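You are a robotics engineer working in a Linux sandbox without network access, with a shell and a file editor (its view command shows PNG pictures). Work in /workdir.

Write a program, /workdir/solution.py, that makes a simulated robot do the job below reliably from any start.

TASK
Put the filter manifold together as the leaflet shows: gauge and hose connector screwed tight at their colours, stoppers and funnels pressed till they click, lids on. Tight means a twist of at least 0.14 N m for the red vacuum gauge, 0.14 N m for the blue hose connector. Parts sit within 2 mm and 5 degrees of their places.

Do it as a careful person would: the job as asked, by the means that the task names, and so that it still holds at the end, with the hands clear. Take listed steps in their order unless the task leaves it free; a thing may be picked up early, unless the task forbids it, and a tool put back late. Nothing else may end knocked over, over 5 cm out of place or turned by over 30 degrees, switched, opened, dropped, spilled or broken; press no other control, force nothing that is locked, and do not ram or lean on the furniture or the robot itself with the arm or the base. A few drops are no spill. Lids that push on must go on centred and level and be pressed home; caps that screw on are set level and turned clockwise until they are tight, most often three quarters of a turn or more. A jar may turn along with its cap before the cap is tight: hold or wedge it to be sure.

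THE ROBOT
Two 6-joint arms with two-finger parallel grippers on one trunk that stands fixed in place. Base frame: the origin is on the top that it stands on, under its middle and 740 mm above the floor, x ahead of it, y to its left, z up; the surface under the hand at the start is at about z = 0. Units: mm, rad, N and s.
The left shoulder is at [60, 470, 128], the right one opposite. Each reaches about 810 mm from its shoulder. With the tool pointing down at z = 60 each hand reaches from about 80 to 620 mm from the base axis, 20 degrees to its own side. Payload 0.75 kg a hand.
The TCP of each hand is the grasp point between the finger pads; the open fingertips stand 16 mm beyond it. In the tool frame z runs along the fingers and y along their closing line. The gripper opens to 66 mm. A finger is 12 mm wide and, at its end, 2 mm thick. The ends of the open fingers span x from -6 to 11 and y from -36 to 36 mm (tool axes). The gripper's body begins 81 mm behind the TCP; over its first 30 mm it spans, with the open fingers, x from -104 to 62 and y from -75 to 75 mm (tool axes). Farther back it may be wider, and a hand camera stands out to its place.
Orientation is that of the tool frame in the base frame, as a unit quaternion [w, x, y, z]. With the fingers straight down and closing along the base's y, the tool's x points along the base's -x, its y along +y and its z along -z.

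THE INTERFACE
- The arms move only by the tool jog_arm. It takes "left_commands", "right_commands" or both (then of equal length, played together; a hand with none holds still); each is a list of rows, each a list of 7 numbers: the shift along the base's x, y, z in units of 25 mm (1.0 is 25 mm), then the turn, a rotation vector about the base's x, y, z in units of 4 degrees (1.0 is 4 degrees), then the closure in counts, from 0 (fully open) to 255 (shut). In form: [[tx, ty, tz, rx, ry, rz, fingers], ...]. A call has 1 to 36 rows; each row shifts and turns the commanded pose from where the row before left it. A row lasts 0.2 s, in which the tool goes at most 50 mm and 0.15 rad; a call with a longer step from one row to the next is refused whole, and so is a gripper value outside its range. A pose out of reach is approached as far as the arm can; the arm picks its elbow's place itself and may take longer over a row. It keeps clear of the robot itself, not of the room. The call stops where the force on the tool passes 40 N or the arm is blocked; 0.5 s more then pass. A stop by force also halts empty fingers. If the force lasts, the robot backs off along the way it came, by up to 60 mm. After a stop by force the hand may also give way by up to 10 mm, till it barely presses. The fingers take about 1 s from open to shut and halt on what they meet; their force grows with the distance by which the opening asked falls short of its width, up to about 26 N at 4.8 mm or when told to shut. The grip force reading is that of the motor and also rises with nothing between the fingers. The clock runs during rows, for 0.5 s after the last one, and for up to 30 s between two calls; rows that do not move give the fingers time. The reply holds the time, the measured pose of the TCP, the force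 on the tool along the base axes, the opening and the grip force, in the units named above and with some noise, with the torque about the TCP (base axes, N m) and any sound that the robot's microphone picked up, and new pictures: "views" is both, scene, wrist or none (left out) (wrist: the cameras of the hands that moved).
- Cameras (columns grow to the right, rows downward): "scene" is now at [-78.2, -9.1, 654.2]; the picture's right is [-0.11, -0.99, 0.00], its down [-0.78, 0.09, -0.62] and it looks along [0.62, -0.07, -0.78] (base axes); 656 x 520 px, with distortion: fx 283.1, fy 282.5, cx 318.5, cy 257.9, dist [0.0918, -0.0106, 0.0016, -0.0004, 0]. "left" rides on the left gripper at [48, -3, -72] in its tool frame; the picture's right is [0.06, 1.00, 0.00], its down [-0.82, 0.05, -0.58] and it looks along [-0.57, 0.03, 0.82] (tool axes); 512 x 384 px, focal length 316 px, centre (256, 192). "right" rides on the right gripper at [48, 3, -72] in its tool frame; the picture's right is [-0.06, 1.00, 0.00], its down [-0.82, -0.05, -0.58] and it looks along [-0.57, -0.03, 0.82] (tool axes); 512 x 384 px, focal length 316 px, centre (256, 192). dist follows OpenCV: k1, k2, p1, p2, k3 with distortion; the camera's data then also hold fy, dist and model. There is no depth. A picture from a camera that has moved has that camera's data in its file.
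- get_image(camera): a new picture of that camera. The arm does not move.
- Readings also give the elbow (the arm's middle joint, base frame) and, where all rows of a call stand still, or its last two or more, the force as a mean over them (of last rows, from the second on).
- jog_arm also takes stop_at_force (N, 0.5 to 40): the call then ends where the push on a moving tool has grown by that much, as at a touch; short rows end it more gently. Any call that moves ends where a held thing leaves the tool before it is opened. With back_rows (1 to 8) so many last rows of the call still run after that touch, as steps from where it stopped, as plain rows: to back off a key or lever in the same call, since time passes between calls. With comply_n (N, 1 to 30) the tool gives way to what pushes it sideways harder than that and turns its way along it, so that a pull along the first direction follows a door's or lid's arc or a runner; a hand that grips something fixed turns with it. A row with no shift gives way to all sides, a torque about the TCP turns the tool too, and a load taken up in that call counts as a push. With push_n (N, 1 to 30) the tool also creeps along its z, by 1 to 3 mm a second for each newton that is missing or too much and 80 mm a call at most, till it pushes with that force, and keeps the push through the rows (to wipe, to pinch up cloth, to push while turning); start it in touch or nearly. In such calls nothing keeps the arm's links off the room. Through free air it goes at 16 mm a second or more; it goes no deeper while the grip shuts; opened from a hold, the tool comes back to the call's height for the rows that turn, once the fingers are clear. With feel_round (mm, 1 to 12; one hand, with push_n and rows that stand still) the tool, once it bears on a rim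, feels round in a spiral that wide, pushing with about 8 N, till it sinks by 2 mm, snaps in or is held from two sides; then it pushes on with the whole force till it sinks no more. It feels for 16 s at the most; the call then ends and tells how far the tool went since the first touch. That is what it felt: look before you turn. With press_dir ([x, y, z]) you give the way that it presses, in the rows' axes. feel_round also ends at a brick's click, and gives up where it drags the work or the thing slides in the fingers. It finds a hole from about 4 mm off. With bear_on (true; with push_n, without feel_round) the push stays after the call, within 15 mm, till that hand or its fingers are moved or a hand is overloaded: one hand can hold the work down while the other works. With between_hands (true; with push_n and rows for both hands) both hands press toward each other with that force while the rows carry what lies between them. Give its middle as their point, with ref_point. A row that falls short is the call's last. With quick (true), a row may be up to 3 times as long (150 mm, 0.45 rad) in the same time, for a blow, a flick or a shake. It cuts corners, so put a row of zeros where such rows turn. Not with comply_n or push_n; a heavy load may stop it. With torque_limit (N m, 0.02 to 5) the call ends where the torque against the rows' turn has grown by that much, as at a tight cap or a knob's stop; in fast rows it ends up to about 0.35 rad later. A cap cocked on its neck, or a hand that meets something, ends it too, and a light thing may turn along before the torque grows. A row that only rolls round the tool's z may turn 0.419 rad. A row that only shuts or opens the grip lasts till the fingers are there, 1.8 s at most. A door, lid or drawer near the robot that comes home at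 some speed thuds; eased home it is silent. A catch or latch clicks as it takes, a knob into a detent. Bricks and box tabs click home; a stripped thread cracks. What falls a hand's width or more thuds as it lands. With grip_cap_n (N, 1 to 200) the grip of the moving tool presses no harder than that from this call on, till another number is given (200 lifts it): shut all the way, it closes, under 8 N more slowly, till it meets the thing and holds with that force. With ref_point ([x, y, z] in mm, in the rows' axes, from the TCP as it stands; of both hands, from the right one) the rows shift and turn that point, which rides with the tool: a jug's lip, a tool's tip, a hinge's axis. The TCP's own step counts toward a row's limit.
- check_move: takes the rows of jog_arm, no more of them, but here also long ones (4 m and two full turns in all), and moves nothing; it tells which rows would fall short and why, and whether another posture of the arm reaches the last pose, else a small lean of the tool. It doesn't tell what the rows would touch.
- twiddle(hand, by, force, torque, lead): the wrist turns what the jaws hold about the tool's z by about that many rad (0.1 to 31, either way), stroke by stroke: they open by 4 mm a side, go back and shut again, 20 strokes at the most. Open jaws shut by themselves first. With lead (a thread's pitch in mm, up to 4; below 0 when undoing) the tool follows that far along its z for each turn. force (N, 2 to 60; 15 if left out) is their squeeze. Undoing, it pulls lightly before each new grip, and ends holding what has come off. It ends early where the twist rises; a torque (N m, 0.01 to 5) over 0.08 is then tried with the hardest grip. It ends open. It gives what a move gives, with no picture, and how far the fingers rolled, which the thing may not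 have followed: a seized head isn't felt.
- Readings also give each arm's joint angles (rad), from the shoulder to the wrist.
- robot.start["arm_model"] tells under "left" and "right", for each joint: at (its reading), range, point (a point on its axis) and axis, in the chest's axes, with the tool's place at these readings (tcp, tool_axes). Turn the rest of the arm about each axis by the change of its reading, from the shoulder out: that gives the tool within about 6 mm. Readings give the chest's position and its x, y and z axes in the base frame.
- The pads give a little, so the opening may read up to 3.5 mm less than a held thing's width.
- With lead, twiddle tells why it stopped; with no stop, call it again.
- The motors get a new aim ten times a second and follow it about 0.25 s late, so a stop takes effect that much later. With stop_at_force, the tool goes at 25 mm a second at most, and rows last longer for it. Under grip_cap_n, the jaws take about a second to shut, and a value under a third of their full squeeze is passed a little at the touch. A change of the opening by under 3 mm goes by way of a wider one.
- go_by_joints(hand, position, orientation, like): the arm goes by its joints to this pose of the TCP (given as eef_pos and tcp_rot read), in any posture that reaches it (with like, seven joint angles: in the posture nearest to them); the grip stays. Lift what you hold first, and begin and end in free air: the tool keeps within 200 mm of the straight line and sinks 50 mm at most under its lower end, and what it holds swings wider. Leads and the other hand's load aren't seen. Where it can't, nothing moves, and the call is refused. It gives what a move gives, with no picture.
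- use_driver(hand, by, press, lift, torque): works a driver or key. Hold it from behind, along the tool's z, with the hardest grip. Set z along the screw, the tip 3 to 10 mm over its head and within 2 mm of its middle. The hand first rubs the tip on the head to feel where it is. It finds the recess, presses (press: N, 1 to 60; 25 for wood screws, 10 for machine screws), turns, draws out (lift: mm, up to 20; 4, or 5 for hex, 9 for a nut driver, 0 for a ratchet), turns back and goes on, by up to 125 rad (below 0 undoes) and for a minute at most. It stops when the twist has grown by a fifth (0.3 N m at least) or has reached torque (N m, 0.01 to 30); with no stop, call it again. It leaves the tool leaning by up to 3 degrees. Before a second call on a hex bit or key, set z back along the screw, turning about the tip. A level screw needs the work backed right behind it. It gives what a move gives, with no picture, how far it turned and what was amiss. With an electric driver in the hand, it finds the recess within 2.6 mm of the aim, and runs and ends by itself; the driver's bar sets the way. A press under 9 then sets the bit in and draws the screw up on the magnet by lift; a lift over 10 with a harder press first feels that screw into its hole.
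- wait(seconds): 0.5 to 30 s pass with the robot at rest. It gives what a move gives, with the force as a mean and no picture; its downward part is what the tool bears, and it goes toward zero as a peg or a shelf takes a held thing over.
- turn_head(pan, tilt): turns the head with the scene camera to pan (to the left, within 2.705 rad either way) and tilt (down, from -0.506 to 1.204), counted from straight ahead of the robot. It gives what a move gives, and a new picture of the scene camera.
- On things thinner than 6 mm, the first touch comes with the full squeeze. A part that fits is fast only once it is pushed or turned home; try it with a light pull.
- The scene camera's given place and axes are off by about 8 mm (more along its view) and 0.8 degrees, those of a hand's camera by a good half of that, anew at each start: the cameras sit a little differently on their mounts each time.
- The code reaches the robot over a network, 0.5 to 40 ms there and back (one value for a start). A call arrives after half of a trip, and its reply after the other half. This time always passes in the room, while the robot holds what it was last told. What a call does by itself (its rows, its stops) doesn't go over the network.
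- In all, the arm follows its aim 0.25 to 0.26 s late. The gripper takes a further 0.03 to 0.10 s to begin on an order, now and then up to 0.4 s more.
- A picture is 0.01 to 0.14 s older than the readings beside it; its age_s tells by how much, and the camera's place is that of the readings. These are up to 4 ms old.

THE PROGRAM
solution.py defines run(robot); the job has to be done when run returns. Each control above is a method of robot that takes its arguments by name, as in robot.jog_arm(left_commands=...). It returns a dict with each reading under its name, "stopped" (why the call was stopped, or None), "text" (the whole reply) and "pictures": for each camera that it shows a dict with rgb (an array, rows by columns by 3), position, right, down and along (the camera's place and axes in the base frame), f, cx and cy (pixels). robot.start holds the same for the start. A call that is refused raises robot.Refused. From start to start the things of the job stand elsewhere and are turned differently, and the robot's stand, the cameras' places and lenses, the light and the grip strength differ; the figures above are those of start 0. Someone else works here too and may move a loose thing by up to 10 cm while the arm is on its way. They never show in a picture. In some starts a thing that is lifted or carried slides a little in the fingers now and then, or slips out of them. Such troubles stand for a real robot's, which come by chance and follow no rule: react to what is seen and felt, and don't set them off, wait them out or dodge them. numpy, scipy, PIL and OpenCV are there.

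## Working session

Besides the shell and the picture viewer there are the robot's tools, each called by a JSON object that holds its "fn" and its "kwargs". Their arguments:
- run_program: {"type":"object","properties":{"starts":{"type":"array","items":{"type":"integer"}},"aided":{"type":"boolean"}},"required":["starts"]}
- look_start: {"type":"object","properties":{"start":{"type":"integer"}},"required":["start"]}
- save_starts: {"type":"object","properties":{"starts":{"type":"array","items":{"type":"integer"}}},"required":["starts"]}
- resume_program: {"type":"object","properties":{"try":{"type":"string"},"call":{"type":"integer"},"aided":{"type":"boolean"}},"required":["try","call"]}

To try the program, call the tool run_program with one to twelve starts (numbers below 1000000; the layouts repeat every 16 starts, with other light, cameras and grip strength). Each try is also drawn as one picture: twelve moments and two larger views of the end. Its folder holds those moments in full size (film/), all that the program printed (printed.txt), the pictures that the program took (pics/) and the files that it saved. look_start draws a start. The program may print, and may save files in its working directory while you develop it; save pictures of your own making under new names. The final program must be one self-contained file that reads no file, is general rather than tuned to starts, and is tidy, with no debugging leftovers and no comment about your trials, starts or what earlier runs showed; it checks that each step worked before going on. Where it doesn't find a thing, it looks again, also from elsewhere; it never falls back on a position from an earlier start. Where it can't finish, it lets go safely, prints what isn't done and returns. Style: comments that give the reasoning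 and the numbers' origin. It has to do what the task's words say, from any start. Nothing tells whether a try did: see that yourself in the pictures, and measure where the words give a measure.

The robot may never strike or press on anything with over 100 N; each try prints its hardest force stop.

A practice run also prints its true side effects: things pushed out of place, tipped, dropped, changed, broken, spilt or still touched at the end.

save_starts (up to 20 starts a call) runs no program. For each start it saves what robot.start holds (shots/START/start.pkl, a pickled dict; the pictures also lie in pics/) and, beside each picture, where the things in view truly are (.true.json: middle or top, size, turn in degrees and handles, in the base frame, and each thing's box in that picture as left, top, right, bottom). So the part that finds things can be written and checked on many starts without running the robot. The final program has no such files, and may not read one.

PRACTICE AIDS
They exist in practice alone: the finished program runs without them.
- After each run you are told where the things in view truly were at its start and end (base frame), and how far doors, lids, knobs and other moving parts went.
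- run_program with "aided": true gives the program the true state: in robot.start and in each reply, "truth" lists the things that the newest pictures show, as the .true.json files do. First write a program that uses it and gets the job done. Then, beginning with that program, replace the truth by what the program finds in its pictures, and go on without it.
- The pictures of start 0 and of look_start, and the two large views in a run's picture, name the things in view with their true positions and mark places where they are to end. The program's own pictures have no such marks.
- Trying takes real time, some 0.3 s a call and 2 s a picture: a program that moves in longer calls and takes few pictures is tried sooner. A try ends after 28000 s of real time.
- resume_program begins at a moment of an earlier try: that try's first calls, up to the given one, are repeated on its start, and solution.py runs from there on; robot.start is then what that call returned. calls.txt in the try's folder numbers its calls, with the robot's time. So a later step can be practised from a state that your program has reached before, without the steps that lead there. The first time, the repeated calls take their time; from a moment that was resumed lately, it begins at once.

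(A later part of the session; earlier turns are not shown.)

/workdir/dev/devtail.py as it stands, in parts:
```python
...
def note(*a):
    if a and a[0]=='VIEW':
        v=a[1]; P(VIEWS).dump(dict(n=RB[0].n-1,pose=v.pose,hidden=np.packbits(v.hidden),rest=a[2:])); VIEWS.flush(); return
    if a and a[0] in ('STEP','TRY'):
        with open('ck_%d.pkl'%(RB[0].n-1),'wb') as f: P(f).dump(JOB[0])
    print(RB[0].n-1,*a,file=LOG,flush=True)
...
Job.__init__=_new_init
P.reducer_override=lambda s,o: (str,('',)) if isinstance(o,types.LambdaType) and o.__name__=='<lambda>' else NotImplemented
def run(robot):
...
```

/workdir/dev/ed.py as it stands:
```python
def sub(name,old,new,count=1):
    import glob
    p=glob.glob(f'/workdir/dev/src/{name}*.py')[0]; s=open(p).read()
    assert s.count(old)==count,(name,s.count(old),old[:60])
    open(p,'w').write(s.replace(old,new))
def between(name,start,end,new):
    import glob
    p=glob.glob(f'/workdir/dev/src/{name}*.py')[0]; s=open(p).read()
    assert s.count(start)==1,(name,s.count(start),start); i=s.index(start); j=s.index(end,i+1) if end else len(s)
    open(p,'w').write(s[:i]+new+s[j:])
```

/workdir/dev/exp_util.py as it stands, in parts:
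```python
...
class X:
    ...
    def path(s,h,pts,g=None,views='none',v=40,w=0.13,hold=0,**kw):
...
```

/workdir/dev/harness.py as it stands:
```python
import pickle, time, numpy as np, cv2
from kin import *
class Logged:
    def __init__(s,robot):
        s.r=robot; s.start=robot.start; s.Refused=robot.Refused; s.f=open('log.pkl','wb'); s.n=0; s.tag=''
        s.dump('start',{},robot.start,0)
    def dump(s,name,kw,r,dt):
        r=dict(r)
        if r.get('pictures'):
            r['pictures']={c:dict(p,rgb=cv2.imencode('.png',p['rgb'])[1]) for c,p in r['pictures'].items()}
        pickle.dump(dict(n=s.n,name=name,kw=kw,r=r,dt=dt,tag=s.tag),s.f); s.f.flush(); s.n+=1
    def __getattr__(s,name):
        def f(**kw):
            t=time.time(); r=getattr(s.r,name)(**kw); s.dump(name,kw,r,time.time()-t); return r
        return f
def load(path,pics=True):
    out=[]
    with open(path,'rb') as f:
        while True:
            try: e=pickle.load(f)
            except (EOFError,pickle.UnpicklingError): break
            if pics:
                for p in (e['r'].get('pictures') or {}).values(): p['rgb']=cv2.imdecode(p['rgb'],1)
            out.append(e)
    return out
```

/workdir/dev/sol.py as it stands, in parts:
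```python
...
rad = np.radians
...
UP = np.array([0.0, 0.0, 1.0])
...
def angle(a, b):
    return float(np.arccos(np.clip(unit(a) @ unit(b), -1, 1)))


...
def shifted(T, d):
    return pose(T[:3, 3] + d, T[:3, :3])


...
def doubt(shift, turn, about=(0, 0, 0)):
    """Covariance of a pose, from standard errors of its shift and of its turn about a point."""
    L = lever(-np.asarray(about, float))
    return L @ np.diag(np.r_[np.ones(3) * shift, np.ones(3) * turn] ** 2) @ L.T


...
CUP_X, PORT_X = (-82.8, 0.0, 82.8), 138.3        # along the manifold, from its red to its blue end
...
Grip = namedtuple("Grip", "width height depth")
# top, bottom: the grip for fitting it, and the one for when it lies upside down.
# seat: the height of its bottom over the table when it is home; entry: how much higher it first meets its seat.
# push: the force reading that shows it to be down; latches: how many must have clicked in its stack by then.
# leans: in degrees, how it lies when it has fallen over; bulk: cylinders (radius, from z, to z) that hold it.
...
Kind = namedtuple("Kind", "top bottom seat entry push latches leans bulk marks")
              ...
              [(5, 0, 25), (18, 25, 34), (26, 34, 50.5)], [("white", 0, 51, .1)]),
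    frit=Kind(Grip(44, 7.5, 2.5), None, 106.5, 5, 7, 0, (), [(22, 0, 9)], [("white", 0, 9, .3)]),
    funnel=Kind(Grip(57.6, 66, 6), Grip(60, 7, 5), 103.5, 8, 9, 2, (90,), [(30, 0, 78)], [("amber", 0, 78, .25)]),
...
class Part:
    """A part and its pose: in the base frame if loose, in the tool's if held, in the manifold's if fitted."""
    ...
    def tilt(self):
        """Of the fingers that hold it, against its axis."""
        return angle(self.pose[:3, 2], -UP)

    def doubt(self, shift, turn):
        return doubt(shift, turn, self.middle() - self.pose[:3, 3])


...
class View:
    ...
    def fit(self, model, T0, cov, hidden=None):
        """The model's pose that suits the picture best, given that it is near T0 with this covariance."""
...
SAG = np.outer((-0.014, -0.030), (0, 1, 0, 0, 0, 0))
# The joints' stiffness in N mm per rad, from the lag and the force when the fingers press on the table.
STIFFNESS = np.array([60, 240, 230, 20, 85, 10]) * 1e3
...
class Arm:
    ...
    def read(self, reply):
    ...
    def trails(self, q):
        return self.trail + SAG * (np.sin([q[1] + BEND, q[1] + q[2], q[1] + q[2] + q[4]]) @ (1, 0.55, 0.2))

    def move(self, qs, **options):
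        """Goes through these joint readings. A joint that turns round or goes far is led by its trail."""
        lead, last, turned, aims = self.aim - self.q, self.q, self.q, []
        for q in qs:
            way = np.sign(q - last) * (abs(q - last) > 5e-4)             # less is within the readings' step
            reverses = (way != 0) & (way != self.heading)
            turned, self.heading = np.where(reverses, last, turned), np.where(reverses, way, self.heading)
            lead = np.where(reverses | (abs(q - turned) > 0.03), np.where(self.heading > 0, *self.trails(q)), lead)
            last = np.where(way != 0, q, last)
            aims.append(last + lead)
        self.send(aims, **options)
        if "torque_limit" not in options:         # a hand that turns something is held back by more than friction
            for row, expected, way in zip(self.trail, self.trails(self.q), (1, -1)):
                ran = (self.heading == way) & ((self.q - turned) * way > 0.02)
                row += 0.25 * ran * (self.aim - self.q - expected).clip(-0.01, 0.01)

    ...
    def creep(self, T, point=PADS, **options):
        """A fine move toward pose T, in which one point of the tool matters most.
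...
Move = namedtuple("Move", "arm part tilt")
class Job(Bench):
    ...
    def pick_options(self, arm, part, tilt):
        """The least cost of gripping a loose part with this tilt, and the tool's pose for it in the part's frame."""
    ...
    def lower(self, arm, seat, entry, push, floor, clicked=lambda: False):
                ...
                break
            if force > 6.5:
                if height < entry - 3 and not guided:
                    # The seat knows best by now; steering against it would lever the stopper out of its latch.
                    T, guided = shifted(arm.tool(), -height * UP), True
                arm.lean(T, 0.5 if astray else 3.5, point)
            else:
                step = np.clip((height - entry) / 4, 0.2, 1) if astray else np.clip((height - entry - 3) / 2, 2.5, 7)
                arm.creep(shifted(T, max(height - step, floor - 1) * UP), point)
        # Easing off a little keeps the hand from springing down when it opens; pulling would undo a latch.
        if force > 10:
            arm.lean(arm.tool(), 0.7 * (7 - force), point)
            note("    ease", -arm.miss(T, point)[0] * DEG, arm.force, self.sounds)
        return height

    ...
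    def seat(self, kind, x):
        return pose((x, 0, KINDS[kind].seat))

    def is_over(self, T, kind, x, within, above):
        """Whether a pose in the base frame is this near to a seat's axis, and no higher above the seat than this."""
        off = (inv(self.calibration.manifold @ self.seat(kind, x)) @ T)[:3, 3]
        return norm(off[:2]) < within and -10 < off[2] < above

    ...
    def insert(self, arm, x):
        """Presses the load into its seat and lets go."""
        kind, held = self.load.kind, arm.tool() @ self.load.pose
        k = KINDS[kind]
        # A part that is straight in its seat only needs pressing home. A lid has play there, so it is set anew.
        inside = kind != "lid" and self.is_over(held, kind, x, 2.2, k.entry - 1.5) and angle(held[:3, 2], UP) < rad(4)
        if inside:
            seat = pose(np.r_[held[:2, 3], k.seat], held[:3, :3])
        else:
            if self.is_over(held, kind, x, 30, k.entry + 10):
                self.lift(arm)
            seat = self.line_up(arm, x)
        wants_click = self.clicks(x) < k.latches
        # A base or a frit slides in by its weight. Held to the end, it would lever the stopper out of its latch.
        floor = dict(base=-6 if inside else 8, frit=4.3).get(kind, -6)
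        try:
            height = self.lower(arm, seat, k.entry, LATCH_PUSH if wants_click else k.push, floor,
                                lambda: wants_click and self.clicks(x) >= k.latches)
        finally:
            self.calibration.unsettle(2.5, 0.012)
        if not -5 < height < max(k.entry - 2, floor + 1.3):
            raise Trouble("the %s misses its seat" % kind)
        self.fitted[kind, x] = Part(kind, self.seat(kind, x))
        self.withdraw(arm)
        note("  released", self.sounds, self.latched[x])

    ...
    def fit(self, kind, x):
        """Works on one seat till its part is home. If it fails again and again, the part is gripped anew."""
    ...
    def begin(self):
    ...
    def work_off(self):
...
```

```bash
cd /workdir && cat > tmp/e.py <<'E'
import sys; sys.path.insert(0,'/workdir/dev')
from ed import *
sub('40','''        if "torque_limit" not in options:         # a hand that turns something is held back by more than friction
            for row, expected, way in zip(self.trail, self.trails(self.q), (1, -1)):
                ran = (self.heading == way) & ((self.q - turned) * way > 0.02)
''','''        # Only an arm that has come to rest, and is not held back by what it turns, shows its trail.
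        if options.get("rest") and "torque_limit" not in options:
            for row, expected, way in zip(self.trail, self.trails(self.q), (1, -1)):
                ran = (self.heading == way) & ((self.q - turned) * way > UNSTUCK)
''')
sub('40','''# The joints' stiffness in''','''UNSTUCK = np.array([2, 20, 20, 2, 2, 2]) * 1e-3   # a joint that has gone this far is surely sliding
# The joints' stiffness in''')
sub('25','''frit=Kind(Grip(44, 7.5, 2.5), None, 106.5, 5, 7,''','''frit=Kind(Grip(44, 7.5, 2.5), None, 106.5, 7, 7,''')
sub('25','''# seat: the height of its bottom over the table when it is home; entry: how much higher it first meets its seat.
''','''# seat: the height of its bottom over the table when it is home.
# entry: how much higher it may first meet its seat; with a frit, tilted fingertips do so first.
''')
sub('70','''                arm.creep(shifted(T, max(height - step, floor - 1) * UP), point)
''','''                arm.creep(shifted(T, np.clip(floor - 1, height - step, height) * UP), point)
''')
sub('70','''        # A part that is straight in its seat only needs pressing home. A lid has play there, so it is set anew.
        inside = kind != "lid" and self.is_over(held, kind, x, 2.2, k.entry - 1.5) and angle(held[:3, 2], UP) < rad(4)
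''','''        # A part that is straight in its seat only needs pressing home. Frits and lids have play, so they are set anew.
        inside = (kind not in ("frit", "lid") and self.is_over(held, kind, x, 2.2, k.entry - 1.5)
                  and angle(held[:3, 2], UP) < rad(4))
''')
sub('70','''        # A base or a frit slides in by its weight. Held to the end, it would lever the stopper out of its latch.
        floor = dict(base=-6 if inside else 8, frit=4.3).get(kind, -6)
''','''        # A base or a frit slides in by its weight. Held to the end, it would lever the stopper out of its latch.
        floor = dict(base=-6 if inside else 8, frit=k.entry + 0.5).get(kind, -6)
''')
E
python tmp/e.py && cat > dev/t_drop.py <<'E'
def _drop(self):
    self.begin(); self.todo=[t for t in self.todo if t[0] in('stopper','base')]; self.work_off()
    line_up,plan,insert=self.line_up,self.plan,self.insert; st=dict(off=None,move=None,k=0)
    def lu(arm,x):
        S=line_up(arm,x)
        if st['off'] is not None:
            st['k']+=1; a=st['k']*2.1; S=shifted(S,st['off']*np.array([np.cos(a),np.sin(a),0])); note('OFFSET',st['off'],np.array([np.cos(a),np.sin(a)])*st['off'],arm.side,round(np.degrees(self.load.tilt()))); st['off']=None
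        return S
    def pl(parts,seat):
        m,rest=plan(parts,seat)
        if rest is None:
            if st['move'] is None: st['move']=m
            elif self.pick_options(st['move'].arm,m.part,st['move'].tilt)[0]<30: m=Move(st['move'].arm,m.part,st['move'].tilt)
        return m,rest
    self.line_up,self.plan=lu,pl
    for x in CUP_X[::-1]:
        st['move']=None
        offs=(0,0,1,1.5,2,3,0) if x>0 else (0,1.5,2.5,0)
        for i,off in enumerate(offs):
            st['off']=off; note('STEP','frit',x,'clock',0); self.fit('frit',x)
            if i<len(offs)-1:
                del self.fitted['frit',x]; p=Part('frit',self.calibration.manifold@self.seat('frit',x)); p.cov=p.doubt(.7,.01); self.loose.append(p)
Job.assemble=_drop
E
grep -n "reducer_override" dev/devtail.py; sed -i "s/if isinstance(o,types.LambdaType) and o.__name__=='<lambda>' else/if isinstance(o,types.LambdaType) and (o.__name__=='<lambda>' or '<locals>' in o.__qualname__) else/" dev/devtail.py; python dev/build.py dev test=t_drop
```

```text
31:P.reducer_override=lambda s,o: (str,('',)) if isinstance(o,types.LambdaType) and o.__name__=='<lambda>' else NotImplemented
```

{"fn": "run_program", "kwargs": {"starts": [141,151,115,118,92,100], "aided": true}}

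```text
start 141: the program ran to its end; ended at 1176 s after 501 calls; force stops 0; side effects: none; picture: runs/025_start141/film.png
truly, at the start (base frame, mm): steel manifold middle [330.0, -115.0, 38.0], turned 21.0 degrees; filter base middle [437.0, 355.0, 31.0], turned -81.0 degrees; glass frit middle [367.0, 323.0, 17.0], turned -90.0 degrees; funnel lid middle [367.0, -307.0, 19.0], turned -90.0 degrees; filter base middle [602.0, 210.0, 25.0], turned -13.0 degrees; glass frit middle [367.0, 235.0, 17.0], turned -90.0 degrees; funnel lid middle [367.0, -395.0, 19.0], turned -90.0 degrees; filter base middle [370.0, 55.0, 25.0], turned -92.0 degrees; glass frit middle [367.0, 147.0, 17.0], turned -90.0 degrees; funnel lid middle [321.0, -519.0, 19.0], turned -101.0 degrees; blue stopper middle [198.0, 348.0, 13.0], turned 176.0 degrees; filter funnel middle [455.0, -307.0, 45.0], turned -90.0 degrees; blue stopper middle [253.0, 248.0, 19.0], turned 169.0 degrees; filter funnel middle [455.0, -395.0, 45.0], turned -90.0 degrees; blue stopper middle [193.0, 145.0, 13.0], turned 176.0 degrees; filter funnel middle [420.0, -482.0, 45.0], turned -150.0 degrees
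truly, at the end (base frame, mm): steel manifold middle [330.0, -115.0, 38.0], turned 21.0 degrees; filter base middle [407.0, -85.0, 85.0], turned 4.0 degrees; glass frit middle [253.0, -144.0, 112.0], turned -13.0 degrees; funnel lid middle [367.0, -307.0, 19.0], turned -90.0 degrees; filter base middle [330.0, -115.0, 85.0], turned -56.0 degrees; glass frit middle [329.0, -115.0, 111.0], turned -12.0 degrees; funnel lid middle [367.0, -395.0, 19.0], turned -90.0 degrees; filter base middle [253.0, -144.0, 87.0], turned -88.0 degrees; glass frit middle [407.0, -85.0, 111.0], turned -85.0 degrees; funnel lid middle [321.0, -519.0, 19.0], turned -101.0 degrees; blue stopper middle [330.0, -115.0, 74.0], turned -102.0 degrees; filter funnel middle [455.0, -307.0, 45.0], turned -90.0 degrees; blue stopper middle [253.0, -145.0, 75.0], turned -88.0 degrees; filter funnel middle [455.0, -395.0, 45.0], turned -90.0 degrees; blue stopper middle [407.0, -86.0, 74.0], turned 154.0 degrees; filter funnel middle [420.0, -482.0, 45.0], turned -150.0 degrees
Trying again: the fingers missed the frit
Trying again: the fingers missed the frit
Trying again: the fingers missed the frit
Trying again: the fingers missed the frit
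Trying again: the fingers missed the frit
Trying again: the fingers missed the frit
Trying again: the fingers missed the frit
Trying again: the fingers missed the frit
Trying again: the fingers missed the frit
Trying again: the fingers missed the frit
The manifold is assembled.

start 151: the program ran to its end; ended at 1182 s after 509 calls; force stops 0; side effects: none; picture: runs/025_start151/film.png
truly, at the start (base frame, mm): steel manifold middle [336.0, -61.0, 38.0], turned 18.0 degrees; filter base middle [620.0, 267.0, 25.0], turned -43.0 degrees; glass frit middle [367.0, 373.0, 17.0], turned -90.0 degrees; funnel lid middle [367.0, -257.0, 19.0], turned -90.0 degrees; filter base middle [465.0, 412.0, 31.0], turned -127.0 degrees; glass frit middle [367.0, 285.0, 17.0], turned -90.0 degrees; funnel lid middle [367.0, -345.0, 19.0], turned -90.0 degrees; filter base middle [292.0, 370.0, 31.0], turned 78.0 degrees; glass frit middle [367.0, 197.0, 17.0], turned -90.0 degrees; funnel lid middle [367.0, -433.0, 19.0], turned -90.0 degrees; blue stopper middle [198.0, 404.0, 13.0], turned 99.0 degrees; filter funnel middle [449.0, -217.0, 45.0], turned 8.0 degrees; blue stopper middle [166.0, 274.0, 13.0], turned 143.0 degrees; filter funnel middle [512.0, -345.0, 43.0], turned 126.0 degrees; blue stopper middle [258.0, 222.0, 19.0], turned -56.0 degrees; red vacuum gauge middle [217.0, -238.0, 21.0], turned 91.0 degrees
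truly, at the end (base frame, mm): steel manifold middle [336.0, -61.0, 38.0], turned 18.0 degrees; filter base middle [258.0, -86.0, 85.0], turned -79.0 degrees; glass frit middle [258.0, -86.0, 111.0], turned -94.0 degrees; funnel lid middle [367.0, -257.0, 19.0], turned -90.0 degrees; filter base middle [336.0, -61.0, 85.0], turned -169.0 degrees; glass frit middle [414.0, -36.0, 111.0], turned 97.0 degrees; funnel lid middle [367.0, -345.0, 19.0], turned -90.0 degrees; filter base middle [414.0, -36.0, 85.0], turned 139.0 degrees; glass frit middle [336.0, -61.0, 111.0], turned -57.0 degrees; funnel lid middle [367.0, -433.0, 19.0], turned -90.0 degrees; blue stopper middle [336.0, -61.0, 74.0], turned -151.0 degrees; filter funnel middle [449.0, -217.0, 45.0], turned 8.0 degrees; blue stopper middle [258.0, -86.0, 74.0], turned 176.0 degrees; filter funnel middle [512.0, -345.0, 43.0], turned 126.0 degrees; blue stopper middle [414.0, -36.0, 74.0], turned -27.0 degrees; filter funnel middle [475.0, -474.0, 43.0], turned -92.0 degrees
Trying again: the fingers missed the frit
Trying again: the fingers missed the frit
Trying again: the fingers missed the frit
Trying again: the fingers missed the frit
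Trying again: the fingers missed the frit
Trying again: the fingers missed the frit
Trying again: the fingers missed the frit
Trying again: the fingers missed the frit
Trying again: the fingers missed the frit
Trying again: the fingers missed the frit
Trying again: the fingers missed the frit
Trying again: the fingers missed the frit
The manifold is assembled.

start 115: the program ran to its end; ended at 1227 s after 521 calls; force stops 0; side effects: none; picture: runs/025_start115/film.png
truly, at the start (base frame, mm): steel manifold middle [330.0, -80.0, 38.0], turned -90.0 degrees; filter base middle [446.0, 378.0, 25.0], turned -150.0 degrees; glass frit middle [367.0, 323.0, 17.0], turned -90.0 degrees; funnel lid middle [367.0, -307.0, 19.0], turned -90.0 degrees; filter base middle [577.0, 222.0, 25.0], turned -103.0 degrees; glass frit middle [367.0, 235.0, 17.0], turned -90.0 degrees; funnel lid middle [367.0, -395.0, 19.0], turned -90.0 degrees; filter base middle [239.0, 371.0, 25.0], turned 21.0 degrees; glass frit middle [367.0, 147.0, 17.0], turned -90.0 degrees; funnel lid middle [347.0, -487.0, 19.0], turned -5.0 degrees; blue stopper middle [313.0, 293.0, 19.0], turned 89.0 degrees; filter funnel middle [448.0, -187.0, 39.0], turned -116.0 degrees; blue stopper middle [282.0, 235.0, 19.0], turned -90.0 degrees; filter funnel middle [485.0, -396.0, 45.0], turned -5.0 degrees; blue stopper middle [147.0, 155.0, 13.0], turned 68.0 degrees; filter funnel middle [442.0, -519.0, 45.0], turned -123.0 degrees
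truly, at the end (base frame, mm): steel manifold middle [330.0, -80.0, 38.0], turned -90.0 degrees; filter base middle [330.0, -163.0, 87.0], turned -86.0 degrees; glass frit middle [331.0, 3.0, 112.0], turned -113.0 degrees; funnel lid middle [367.0, -307.0, 19.0], turned -90.0 degrees; filter base middle [330.0, -80.0, 85.0], turned -143.0 degrees; glass frit middle [330.0, -80.0, 111.0], turned -70.0 degrees; funnel lid middle [367.0, -395.0, 19.0], turned -90.0 degrees; filter base middle [330.0, 2.0, 87.0], turned -15.0 degrees; glass frit middle [330.0, -162.0, 112.0], turned 15.0 degrees; funnel lid middle [347.0, -487.0, 19.0], turned -5.0 degrees; blue stopper middle [330.0, 2.0, 75.0], turned 52.0 degrees; filter funnel middle [448.0, -187.0, 39.0], turned -116.0 degrees; blue stopper middle [330.0, -80.0, 74.0], turned -60.0 degrees; filter funnel middle [485.0, -396.0, 45.0], turned -5.0 degrees; blue stopper middle [330.0, -162.0, 75.0], turned 42.0 degrees; filter funnel middle [442.0, -519.0, 45.0], turned -123.0 degrees
Trying again: the fingers missed the frit
Trying again: the fingers missed the frit
Trying again: the fingers missed the frit
Trying again: the fingers missed the frit
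Trying again: the fingers missed the frit
Trying again: the fingers missed the frit
Trying again: the fingers missed the frit
Trying again: the fingers missed the frit
Trying again: the fingers missed the frit
Trying again: the fingers missed the frit
The manifold is assembled.

start 118: the program ran to its end; ended at 1347 s after 516 calls; force stops 0; side effects: none; picture: runs/025_start118/film.png
truly, at the start (base frame, mm): steel manifold middle [336.0, -68.0, 38.0], turned -173.0 degrees; filter base middle [196.0, 293.0, 25.0], turned -111.0 degrees; glass frit middle [375.0, 373.0, 17.0], turned -88.0 degrees; funnel lid middle [367.0, -257.0, 19.0], turned -90.0 degrees; filter base middle [493.0, 335.0, 31.0], turned 102.0 degrees; glass frit middle [378.0, 285.0, 17.0], turned -88.0 degrees; funnel lid middle [367.0, -345.0, 19.0], turned -90.0 degrees; filter base middle [500.0, 416.0, 31.0], turned -114.0 degrees; glass frit middle [381.0, 198.0, 17.0], turned -88.0 degrees; funnel lid middle [388.0, -474.0, 19.0], turned 18.0 degrees; blue stopper middle [270.0, 342.0, 19.0], turned 123.0 degrees; filter funnel middle [624.0, -304.0, 39.0], turned 116.0 degrees; blue stopper middle [272.0, 209.0, 19.0], turned 17.0 degrees; filter funnel middle [455.0, -345.0, 45.0], turned -90.0 degrees; blue stopper middle [181.0, 78.0, 13.0], turned -144.0 degrees; filter funnel middle [631.0, -412.0, 39.0], turned -54.0 degrees
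truly, at the end (base frame, mm): steel manifold middle [336.0, -68.0, 38.0], turned -173.0 degrees; filter base middle [418.0, -58.0, 85.0], turned 145.0 degrees; glass frit middle [418.0, -58.0, 111.0], turned 103.0 degrees; funnel lid middle [367.0, -257.0, 19.0], turned -90.0 degrees; filter base middle [254.0, -78.0, 85.0], turned 37.0 degrees; glass frit middle [337.0, -67.0, 111.0], turned -168.0 degrees; funnel lid middle [367.0, -345.0, 19.0], turned -90.0 degrees; filter base middle [336.0, -68.0, 85.0], turned -167.0 degrees; glass frit middle [254.0, -77.0, 111.0], turned -150.0 degrees; funnel lid middle [388.0, -474.0, 19.0], turned 18.0 degrees; blue stopper middle [336.0, -68.0, 74.0], turned 57.0 degrees; filter funnel middle [624.0, -304.0, 39.0], turned 116.0 degrees; blue stopper middle [255.0, -77.0, 74.0], turned -5.0 degrees; filter funnel middle [455.0, -345.0, 45.0], turned -90.0 degrees; blue stopper middle [417.0, -58.0, 74.0], turned 178.0 degrees; filter funnel middle [631.0, -412.0, 39.0], turned -54.0 degrees
Trying again: the fingers missed the frit
Trying again: the fingers missed the frit
Trying again: the fingers missed the frit
Trying again: the fingers missed the frit
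Trying again: the fingers missed the frit
Trying again: the fingers missed the frit
Trying again: the fingers missed the frit
Trying again: the fingers missed the frit
Trying again: the fingers missed the frit
Trying again: the fingers missed the frit
Trying again: the fingers missed the frit
The manifold is assembled.

start 92: the program ran to its end; ended at 1225 s after 512 calls; force stops 0; side effects: none; picture: runs/025_start92/film.png
truly, at the start (base frame, mm): steel manifold middle [323.0, -79.0, 38.0], turned -88.0 degrees; filter base middle [538.0, 317.0, 25.0], turned -123.0 degrees; glass frit middle [367.0, 323.0, 17.0], turned -90.0 degrees; funnel lid middle [393.0, -308.0, 19.0], turned 145.0 degrees; filter base middle [263.0, 168.0, 31.0], turned 20.0 degrees; glass frit middle [367.0, 235.0, 17.0], turned -90.0 degrees; funnel lid middle [367.0, -395.0, 19.0], turned -90.0 degrees; filter base middle [458.0, 112.0, 31.0], turned 164.0 degrees; glass frit middle [367.0, 147.0, 17.0], turned -90.0 degrees; funnel lid middle [367.0, -493.0, 19.0], turned -21.0 degrees; blue stopper middle [248.0, 380.0, 13.0], turned -143.0 degrees; filter funnel middle [469.0, -191.0, 39.0], turned 2.0 degrees; blue stopper middle [134.0, 197.0, 13.0], turned -51.0 degrees; filter funnel middle [455.0, -395.0, 45.0], turned -90.0 degrees; blue stopper middle [198.0, 211.0, 13.0], turned 96.0 degrees; filter funnel middle [455.0, -483.0, 45.0], turned -90.0 degrees
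truly, at the end (base frame, mm): steel manifold middle [323.0, -79.0, 38.0], turned -88.0 degrees; filter base middle [323.0, -79.0, 85.0], turned -166.0 degrees; glass frit middle [321.0, 4.0, 111.0], turned -111.0 degrees; funnel lid middle [393.0, -308.0, 19.0], turned 145.0 degrees; filter base middle [325.0, -162.0, 85.0], turned -25.0 degrees; glass frit middle [326.0, -162.0, 111.0], turned 138.0 degrees; funnel lid middle [367.0, -395.0, 19.0], turned -90.0 degrees; filter base middle [321.0, 3.0, 85.0], turned 153.0 degrees; glass frit middle [324.0, -79.0, 111.0], turned -142.0 degrees; funnel lid middle [367.0, -493.0, 19.0], turned -21.0 degrees; blue stopper middle [320.0, 3.0, 74.0], turned -111.0 degrees; filter funnel middle [469.0, -191.0, 39.0], turned 2.0 degrees; blue stopper middle [326.0, -161.0, 74.0], turned 145.0 degrees; filter funnel middle [455.0, -395.0, 45.0], turned -90.0 degrees; blue stopper middle [323.0, -79.0, 74.0], turned 51.0 degrees; filter funnel middle [455.0, -483.0, 45.0], turned -90.0 degrees
Trying again: the fingers missed the frit
Trying again: the fingers missed the frit
Trying again: the fingers missed the frit
Trying again: the fingers missed the frit
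Trying again: the fingers missed the frit
Trying again: the fingers missed the frit
Trying again: the fingers missed the frit
Trying again: the fingers missed the frit
Trying again: the fingers missed the frit
Trying again: the fingers missed the frit
The manifold is assembled.

start 100: the program ran to its end; ended at 3043 s after 945 calls; force stops 0; side effects: none; picture: runs/025_start100/film.png
truly, at the start (base frame, mm): steel manifold middle [329.0, -116.0, 38.0], turned 24.0 degrees; filter base middle [465.0, 386.0, 25.0], turned -176.0 degrees; glass frit middle [367.0, 323.0, 17.0], turned -90.0 degrees; funnel lid middle [367.0, -307.0, 19.0], turned -90.0 degrees; filter base middle [595.0, 244.0, 25.0], turned -88.0 degrees; glass frit middle [367.0, 235.0, 17.0], turned -90.0 degrees; funnel lid middle [367.0, -395.0, 19.0], turned -90.0 degrees; filter base middle [348.0, 58.0, 25.0], turned 56.0 degrees; glass frit middle [367.0, 147.0, 17.0], turned -90.0 degrees; funnel lid middle [389.0, -479.0, 19.0], turned -96.0 degrees; blue stopper middle [202.0, 351.0, 13.0], turned 149.0 degrees; filter funnel middle [455.0, -307.0, 45.0], turned -90.0 degrees; blue stopper middle [292.0, 206.0, 19.0], turned -104.0 degrees; filter funnel middle [517.0, -399.0, 43.0], turned -118.0 degrees; blue stopper middle [167.0, 100.0, 13.0], turned -131.0 degrees; filter funnel middle [497.0, -529.0, 42.0], turned -91.0 degrees
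truly, at the end (base frame, mm): steel manifold middle [329.0, -116.0, 38.0], turned 24.0 degrees; filter base middle [405.0, -82.0, 87.0], turned -103.0 degrees; glass frit middle [253.0, -148.0, 92.0], turned -167.0 degrees; funnel lid middle [367.0, -307.0, 19.0], turned -90.0 degrees; filter base middle [330.0, -116.0, 87.0], turned -136.0 degrees; glass frit middle [330.0, -115.0, 112.0], turned -24.0 degrees; funnel lid middle [367.0, -395.0, 19.0], turned -90.0 degrees; filter base middle [410.0, -292.0, 22.0], turned 39.0 degrees; glass frit middle [405.0, -82.0, 112.0], turned 14.0 degrees; funnel lid middle [389.0, -479.0, 19.0], turned -96.0 degrees; blue stopper middle [329.0, -116.0, 75.0], turned 22.0 degrees; filter funnel middle [435.0, -378.0, 45.0], turned -93.0 degrees; filter funnel middle [517.0, -399.0, 43.0], turned -118.0 degrees; blue stopper middle [404.0, -82.0, 75.0], turned -150.0 degrees; filter funnel middle [497.0, -529.0, 42.0], turned -91.0 degrees; red vacuum gauge middle [240.0, -322.0, 21.0], turned -168.0 degrees
Trying again: the fingers missed the frit
Trying again: the fingers missed the frit
Trying again: the fingers missed the frit
Trying again: the fingers missed the frit
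Trying again: the fingers missed the frit
Trying again: the fingers missed the frit
Trying again: the fingers missed the frit
Trying again: the fingers missed the frit
Trying again: the fingers missed the frit
Trying again: the fingers missed the frit
Trying again: the fingers missed the frit
Trying again: the frit does not show in the fingers
Trying again: no way to grip a frit
Stopped: no frit is to be found
The manifold is assembled.
```

```bash
cd /workdir; for r in 141 151 115 118 92 100; do echo == $r; awk '/STEP frit/{p=1} p' runs/025_start$r/notes.txt | awk '/ pick /{printf "\n%s pick %s %s",$1,$4,$6} /gripped/{printf " w%s",$3} /OFFSET/{printf " OFF%s",$3} / lower /{l=$0;n++} /released/{sub(/.*lower /,"",l); printf " n%d last %s %s",n,substr(l,1,16),$0; n=0} /inspect frit/{sub(/.*colour/,""); gsub(/array/,""); printf " INSP %s",$0} /TROUBLE/{printf " TR"}' | grep -v "w[45][0-9.]* TR INSP" | cut -c1-200; echo; done
```

```text
== 141

246 pick right 30 w42.3 OFF0 n6 last [-0.7  0.3  7.1  264   released [] 1 INSP  1.00 [([-0.7,  0.7, -0.4]), ([-3.5,  1. ,  2.3])] ['1.3', '2.4']
293 pick right 30 w42.1 OFF1.5 n6 last [-0.4 -0.3  4.2  311   released [] 0 INSP  1.00 [([-0.8,  0.2, -0.3]), ([-1.1, -0.4,  0.2])] ['1.2', '1.2']
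355 pick left 30 w42.5 OFF0 n6 last [-0.2 -0.2  7.1  375   released [] 1 INSP  1.00 [([-0.5,  0.2,  0.2]), ([-0.7,  0.2,  0.3])] ['1.3', '1.4']
425 pick left 30 w42.4 OFF0 n4 last [0.4 0.4 6.9 0.9 443   released [] 1 INSP  1.00 [([-0.4, -0.2,  0.3]), ([-0.6, -0.2,  0.5])] ['0.8', '0.9']
461 pick left 30 w44.9 OFF2.5 n6 last [-1.1 -0.5  4.4  482   released [] 0 INSP  1.00 [([0.1, 0. , 0.8]), ([-0.5, -0.1,  1.3])] ['1.0', '0.9']

== 151

261 pick left -30 w42.0 OFF0 n9 last [-1.2 -0.2  3.9  283   released [] 1 INSP  1.00 [([-0.5, -0.2, -0.5]), ([-0.7, -0.1, -0.3])] ['0.7', '0.9']
368 pick left 20 w42.0 OFF0 n8 last [-0.2 -0.1  5.9  388   released [] 1 INSP  1.00 [([ 0.2, -0.3,  0.3]), ([ 0.1, -0.3,  0.4])] ['0.3', '0.5']
437 pick left 20 w42.4 OFF0 n8 last [-0.6 -0.5  5.8  458   released [] 1 INSP  1.00 [([-0.7, -0.3,  0.4]), ([-1.1, -0.5,  0.7])] ['0.6', '0.5']

== 115

250 pick left 40 w42.2 OFF0 n11 last [-0.5  0.1  5.4  273   released [] 1 INSP  1.00 [([-0.4, -0.1,  0.1]), ([-0.4, -0.1,  0.1])] ['0.5', '0.5']
370 pick left 20 w42.4 OFF0 n7 last [ 0.8  0.7  6.3  390   released [] 1 INSP  1.00 [([-0.2, -0.4, -0.4]), ([-0.2, -0.6, -0.2])] ['0.5', '0.6']
439 pick left 10 w42.5 OFF0 n8 last [-0.3 -0.3  6.4  460   released [] 1 INSP  1.00 [([-0.5,  0.4, -0.2]), ([-0.6,  0.2,  0.1])] ['0.6', '0.6']
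475 pick left 10 w43.0 OFF2.5 n7 last [ 0.2  0.4  4.7  494   released [] 0 INSP  1.00 [([ 0.1, -0.4, -0. ]), ([-0.2, -0.9,  0.5])] ['0.9', '0.8']
495 pick left 10 w45.9 OFF0 n8 last [-0.4  0.4  6.4  519   released [] 0 INSP  1.00 [([-0.6,  0.5,  0.5]), ([-0.9, -0. ,  1. ])] ['0.7', '0.7']

== 118

249 pick left 20 w41.9 OFF0 n8 last [-0.2 -0.   4.4  270   released [] 1 INSP  1.00 [([-0.1,  0.5, -0.1]), ([-0.1,  0.5, -0.1])] ['0.8', '1.0']
367 pick left 20 w42.5 OFF0 n7 last [-0.3 -0.3  5.3  387   released [] 1 INSP  1.00 [([ 0. ,  0.2, -0.4]), ([ 0.2,  0.3, -0.1])] ['0.8', '0.9']
436 pick left 30 w42.1 OFF0 n10 last [ 0.1 -0.3  5.6  460   released [] 1 INSP  1.00 [([ 0.4,  0.3, -0.1]), ([1.6, 0.4, 1. ])] ['0.7', '1.3']
478 pick left 30 w44.4 OFF2.5 n6 last [-0.1 -0.6  6.8  497   released [] 1 INSP  1.00 [([-0.2,  0.4, -0.2]), ([-0.2,  0.4, -0.2])] ['0.4', '0.6']

== 92

250 pick left 40 w42.4 OFF0 n5 last [-1.   0.2  4.   268   released [] 1 INSP  1.00 [([-0.3,  0.1, -0.1]), ([-0.4,  0.2, -0.2])] ['0.8', '0.9']
366 pick left 20 w41.9 OFF0 n9 last [-1.3 -0.3  5.1  388   released [] 1 INSP  1.00 [([-0.2,  0.9, -0.7]), ([-0.4,  1.1, -0.9])] ['0.8', '1.0']
437 pick left 10 w42.7 OFF0 n8 last [-0.6 -0.1  5.4  458   released [] 1 INSP  1.00 [([ 0.2, -0.9,  0.4]), ([-0. , -1.1,  0.7])] ['0.2', '0.3']
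473 pick left 10 w42.3 OFF2.5 n7 last [-0.7 -0.2  7.   492   released [] 1 INSP  1.00 [([ 0.4, -0.4, -0. ]), ([ 0.5, -0.3, -0.1])] ['0.4', '0.6']
493 pick left 10 w42.3 OFF0 n5 last [-0.6 -0.2  4.6  510   released [] 1 INSP  1.00 [([-0. ,  0.5, -0.5]), ([ 0.1,  0.6, -0.7])] ['0.8', '1.0']

== 100

240 pick left 30 w42.3 OFF0 n7 last [-0.5 -0.1  5.9  261   released [] 1 INSP  1.00 [([-0.7, -0.5,  0.2]), ([-1.4, -0.4,  0.9])] ['0.7', '0.9']
360 pick left 30 w42.0 OFF0 n6 last [ 0.4  0.4  4.5  382   released [] 1 INSP  1.00 [([-0.8,  0.4, -0.5]), ([-2.1,  0.2,  0.7])] ['0.7', '0.5']
432 pick left 30 w42.4 OFF0 n8 last [-1.1  3.   4.9  454   released [] 1 INSP  1.00 [([ 0.7,  0.3, -1.3]), ([ 0.9,  0.3, -1.5])] ['0.8', '1.0']
522 pick right 0 w42.4 OFF0 n6 last [-0.6 -0.   5.8  544   released [] 0 INSP  1.00 [([-0.5,  1.7, -1.6]), ([-5.5, -0. , -2.2])] ['0.1', '13.1'] INSP  1.00 [([-1.3, -0. , -4.9]), ([-2.7, -3.7, -1. ])]
```

```bash
cd /workdir && cat > tmp/t9.py <<'E'
import glob,re,numpy as np
np.set_printoptions(precision=1,suppress=True,linewidth=200)
for kind in('frit','base','stopper','funnel'):
  R=[]
  for f in sorted(glob.glob('/workdir/runs/02[0125]_*/notes.txt')):
    Ls=open(f).read().splitlines()
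    for l,nx in zip(Ls,Ls[1:]):
        if ' inspect '+kind in l and ' check ' in nx:
            q=[float(x) for x in re.findall(r"'([-\d.]+)'",l)]; a=[[float(x) for x in s.split(',')] for s in re.findall(r'array\(\[([^\]]*)\]',l)]
            k=int(q[1]>q[0]+.08); c=int(nx.split()[2])
            R.append((a[k][2]-1.5*(c<1 and kind in('frit','base')),q[2+k],np.hypot(*a[k][:2]),k,c,f[-22:-10],l.split()[0]))
  print(kind,len(R),'h',np.sort([r[0] for r in R])[-12:],'tilt',np.sort([r[1] for r in R])[-8:],'second',sum(r[3] for r in R))
E
python tmp/t9.py; awk '/STEP frit/{p=1} p' runs/025_start100/notes.txt | awk '$1>=454 && $1<=545' | grep -v "travel\| lower\|plan by\|TRY" | cut -c1-170 | head -60
```

```text
frit 197 h [0.4 0.4 0.4 0.5 0.6 0.6 0.6 0.6 0.6 0.7 0.8 0.9] tilt [1.3 1.3 1.3 1.3 1.4 1.4 1.5 1.7] second 2
base 126 h [0.5 0.6 0.6 0.6 0.6 0.7 0.7 0.7 0.7 0.8 0.8 0.8] tilt [0.6 0.6 0.6 0.7 0.7 0.8 0.9 1.2] second 0
stopper 129 h [0.  0.  0.1 0.1 0.1 0.1 0.1 0.2 0.3 0.3 0.4 0.4] tilt [0.6 0.6 0.6 0.6 0.6 0.6 0.6 0.9] second 0
funnel 111 h [0.7 0.7 0.7 0.7 0.7 0.7 0.8 0.9 1.  1.2 1.8 2.3] tilt [0.6 0.6 0.6 0.6 0.6 0.6 0.7 0.8] second 1
454   released [] 1
456   manifold q 0.69 n 472 [ 1.   0.4  1.   0.1 -0.2  0. ] [ 323.4 -117.2]
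456 inspect frit -82.8 ['0.77', '0.79'] colour 1.00 [array([ 0.7,  0.3, -1.3]), array([ 0.9,  0.3, -1.5])] ['0.8', '1.0']
456 check 1 0
456 STEP frit -82.8 clock 0
456 plan direct 1.9 ('right', array([ 248., -151.,  106.]), 0)
456 pick frit left tilt 30
458   part frit q 0.81 n 74 colour 1.00 [ 1.3  1.2  0.5 -0.3  0.2  0. ] at [ 249.1 -150.   106.9]
459   part frit q 0.86 n 90 colour 1.00 [-0.1 -0.1 -0.2 -0.2 -0.1 -0. ] at [ 249.1 -150.1  106.7]
462   closed in [ 0.9 -2.2  0.8 -0.4 -0.1  0.1] [-3.9 14.7 -2.6]
464   gripped 49.6
464 TROUBLE frit -82.8 Trouble('the fingers missed the frit')
472   manifold q 0.70 n 473 [ 0.5  1.   1.   0.2 -0.1  0.1] [ 323.4 -117.3]
472 inspect frit -82.8 ['0.76', '0.79'] colour 1.00 [array([ 0.3, -0.1, -0.8]), array([ 0.6, -0.1, -1. ])] ['0.5', '0.7']
472 check 1 0
472 STEP frit -82.8 clock 0
472 plan direct 1.9 ('right', array([ 248., -151.,  106.]), 0)
472 pick frit left tilt 30
474   part frit q 0.82 n 75 colour 1.00 [ 1.2  1.3  0.8 -0.4 -0.1  0.2] at [ 249.1 -150.1  107.2]
475   part frit q 0.80 n 92 colour 1.00 [ 0.1 -0.3 -0.3 -0.2  0.1 -0.1] at [ 249.2 -150.3  106.9]
478   closed in [ 0.6  1.1 -3.1  0.6  0.  -0.1] [-1.5  6.1 -0.2]
480   gripped 48.9
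480 TROUBLE frit -82.8 Trouble('the fingers missed the frit')
488   manifold q 0.71 n 470 [ 0.5  0.3  0.8  0.1 -0.1 -0. ] [ 323.4 -117.3]
488 inspect frit -82.8 ['0.77', '0.84'] colour 1.00 [array([ 1.1,  0.2, -1.5]), array([ 1.4,  0.3, -1.8])] ['0.8', '1.0']
488 check 1 0
488 STEP frit -82.8 clock 0
488 plan direct 1.9 ('right', array([ 248., -151.,  106.]), 0)
488 pick frit left tilt 30
490   part frit q 0.84 n 75 colour 1.00 [ 1.3  1.1  0.3 -0.7 -0.1  0. ] at [ 249.2 -150.3  106.7]
491   part frit q 0.85 n 91 colour 1.00 [-0.3  0.4  0.3  0.2  0.1 -0.6] at [ 248.8 -149.9  106.9]
494   closed in [-0.7  0.8 -3.5  0.4  0.1  0.1] [-0.7  3.1  2. ]
496   gripped 44.7
497   load ['0.65', '0.61'] mid [ 7.2  1.4 14.3] slid [2.6 1.4 1.4] axis [-29.1   1.5 -49.4] w 44.2
498   load ['0.23', '0.33'] mid [ 8.3  5.9 19.5] slid [1.1 4.5 5.2] axis [-37.2   3.5 -43.5] w 0.4
498   manifold None None [ 323.4 -117.3]
499   manifold None None [ 323.4 -117.3]
500   manifold None None [ 323.4 -117.3]
501   manifold q 0.52 n 376 [ 1.   0.3  1.8  0.  -0.3 -0.1] [ 323.7 -117.2]
502   load ['0.25', '0.31'] mid [ 7.7  6.2 17. ] slid [0.5 4.9 2.7] axis [-37.1   4.3 -43.4] w 0.4
503   load ['0.23', '0.36'] mid [ 4.5  5.8 22.3] slid [-2.7  4.4  8. ] axis [-39.7   3.1 -41.2] w 0.4
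503 TROUBLE frit -82.8 Trouble('the frit does not show in the fingers')
511   manifold q 0.55 n 470 [ 0.4  0.4  0.9  0.1 -0.1  0.1] [ 323.7 -117.3]
511 inspect frit -82.8 ['0.23', '0.28'] colour 0.01 [array([-0.3,  1.8, -2.5]), array([ 0.9, -2. ,  8.9])] ['0.4', '3.4']
512   manifold q 0.52 n 554 [ 1.4  0.6  0.3  0.  -0.1 -0.1] [ 324.  -117.2]
512 inspect frit -82.8 ['0.09', '0.12'] colour 0.07 [array([-1.1,  0.1, -0.9]), array([1.5, 1.8, 6.8])] ['0.3', '10.0']
513   manifold q 0.56 n 426 [ 0.5  0.7  0.3  0.1 -0.  -0. ] [ 323.9 -117. ]
513 inspect frit -82.8 ['0.07', '0.20'] colour 0.36 [array([-0.2, -0. , -0.8]), array([5.1, 5.9, 8.1])] ['0.2', '3.4']
517 examine ['frit'] [189. -93.  30.] score 0.86 ('frit', array([199., -95.,  -3.]), 2)
517 plan direct inf None
519 TROUBLE frit -82.8 Trouble('no way to grip a frit')
522 examine ['frit'] [189. -93.  30.] score 0.84 ('frit', array([199., -96.,  -2.]), 1)
522 plan direct 5.1 ('right', array([199., -96.,  -2.]), 0)
522 pick frit right tilt 0
523   part frit q 0.74 n 85 colour 1.00 [-0.   0.1  0.8 -0.4  0.3  0. ] at [199.4 -96.1  -1.3]
524   part frit q 0.71 n 102 colour 1.00 [-0.8  0.3 -0.7  0.7  1.4  0. ] at [198.6 -95.7  -2. ]
527   closed in [ 1.3 -0.2 -0.5  0.1 -0.1  0.1] [0.  1.2 2.8]
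529   gripped 42.4
530   load ['0.76', '0.80'] mid [ 8.   0.2 10.1] slid [ 3.4  0.2 -2.8] axis [ -0.2   0.5 -57.3] w 42.4
531   load ['0.85', '0.86'] mid [ 8.   0.1 10.2] slid [-0.  -0.   0.1] axis [ -0.4   0.6 -57.3] w 42.4
```

```bash
cd /workdir && ls dev src dev/src 2>/dev/null; wc -l dev/src/* 2>/dev/null || wc -l src/*
```

```text
dev:
__pycache__
ba.py
brief.py
build.py
ck.py
colstat.py
devtail.py
e1.py
e2.py
e3.py
e4.py
ed.py
exp_util.py
fit3.py
fit_finger.py
fit_man.py
fit_parts.py
fit_parts2.py
fric.py
fric2.py
fric3.py
hand_meas.py
harness.py
heard.py
kcal.py
kerr.py
kfit.py
kin.py
lagfit.py
lagv.py
layouts.py
lint.py
phys1.py
pics.py
rect.py
show.py
slide.py
sol.py
src
stiff.py
sweep1.py
sweep2.py
t_a.py
t_bias.py
t_board.py
t_body.py
t_body2.py
t_body3.py
t_c.py
t_c2.py
t_cal.py
t_cl2.py
t_clue.py
t_conn.py
t_drop.py
t_empty.py
t_empty2.py
t_f.py
t_find.py
t_frit.py
t_id2.py
t_id3.py
t_id3b.py
t_id4.py
t_id5.py
t_id6.py
t_id7.py
t_ident.py
t_insp.py
t_jump.py
t_jump2.py
t_lead.py
t_lid.py
t_mc.py
t_off.py
t_off2.py
t_q.py
t_q2.py
t_q3.py
t_q4.py
t_scr.py
t_stop.py
t_time.py
t_touch.py
t_two.py
t_under.py
t_wall.py
t_way.py
vis0.py

dev/src:
10_geometry.py
20_shapes.py
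25_parts.py
30_vision.py
35_finding.py
40_arm.py
50_plan.py
60_bench.py
70_job.py
    99 dev/src/10_geometry.py
   142 dev/src/20_shapes.py
    60 dev/src/25_parts.py
   174 dev/src/30_vision.py
   137 dev/src/35_finding.py
   272 dev/src/40_arm.py
    89 dev/src/50_plan.py
   348 dev/src/60_bench.py
   596 dev/src/70_job.py
  1917 total
```

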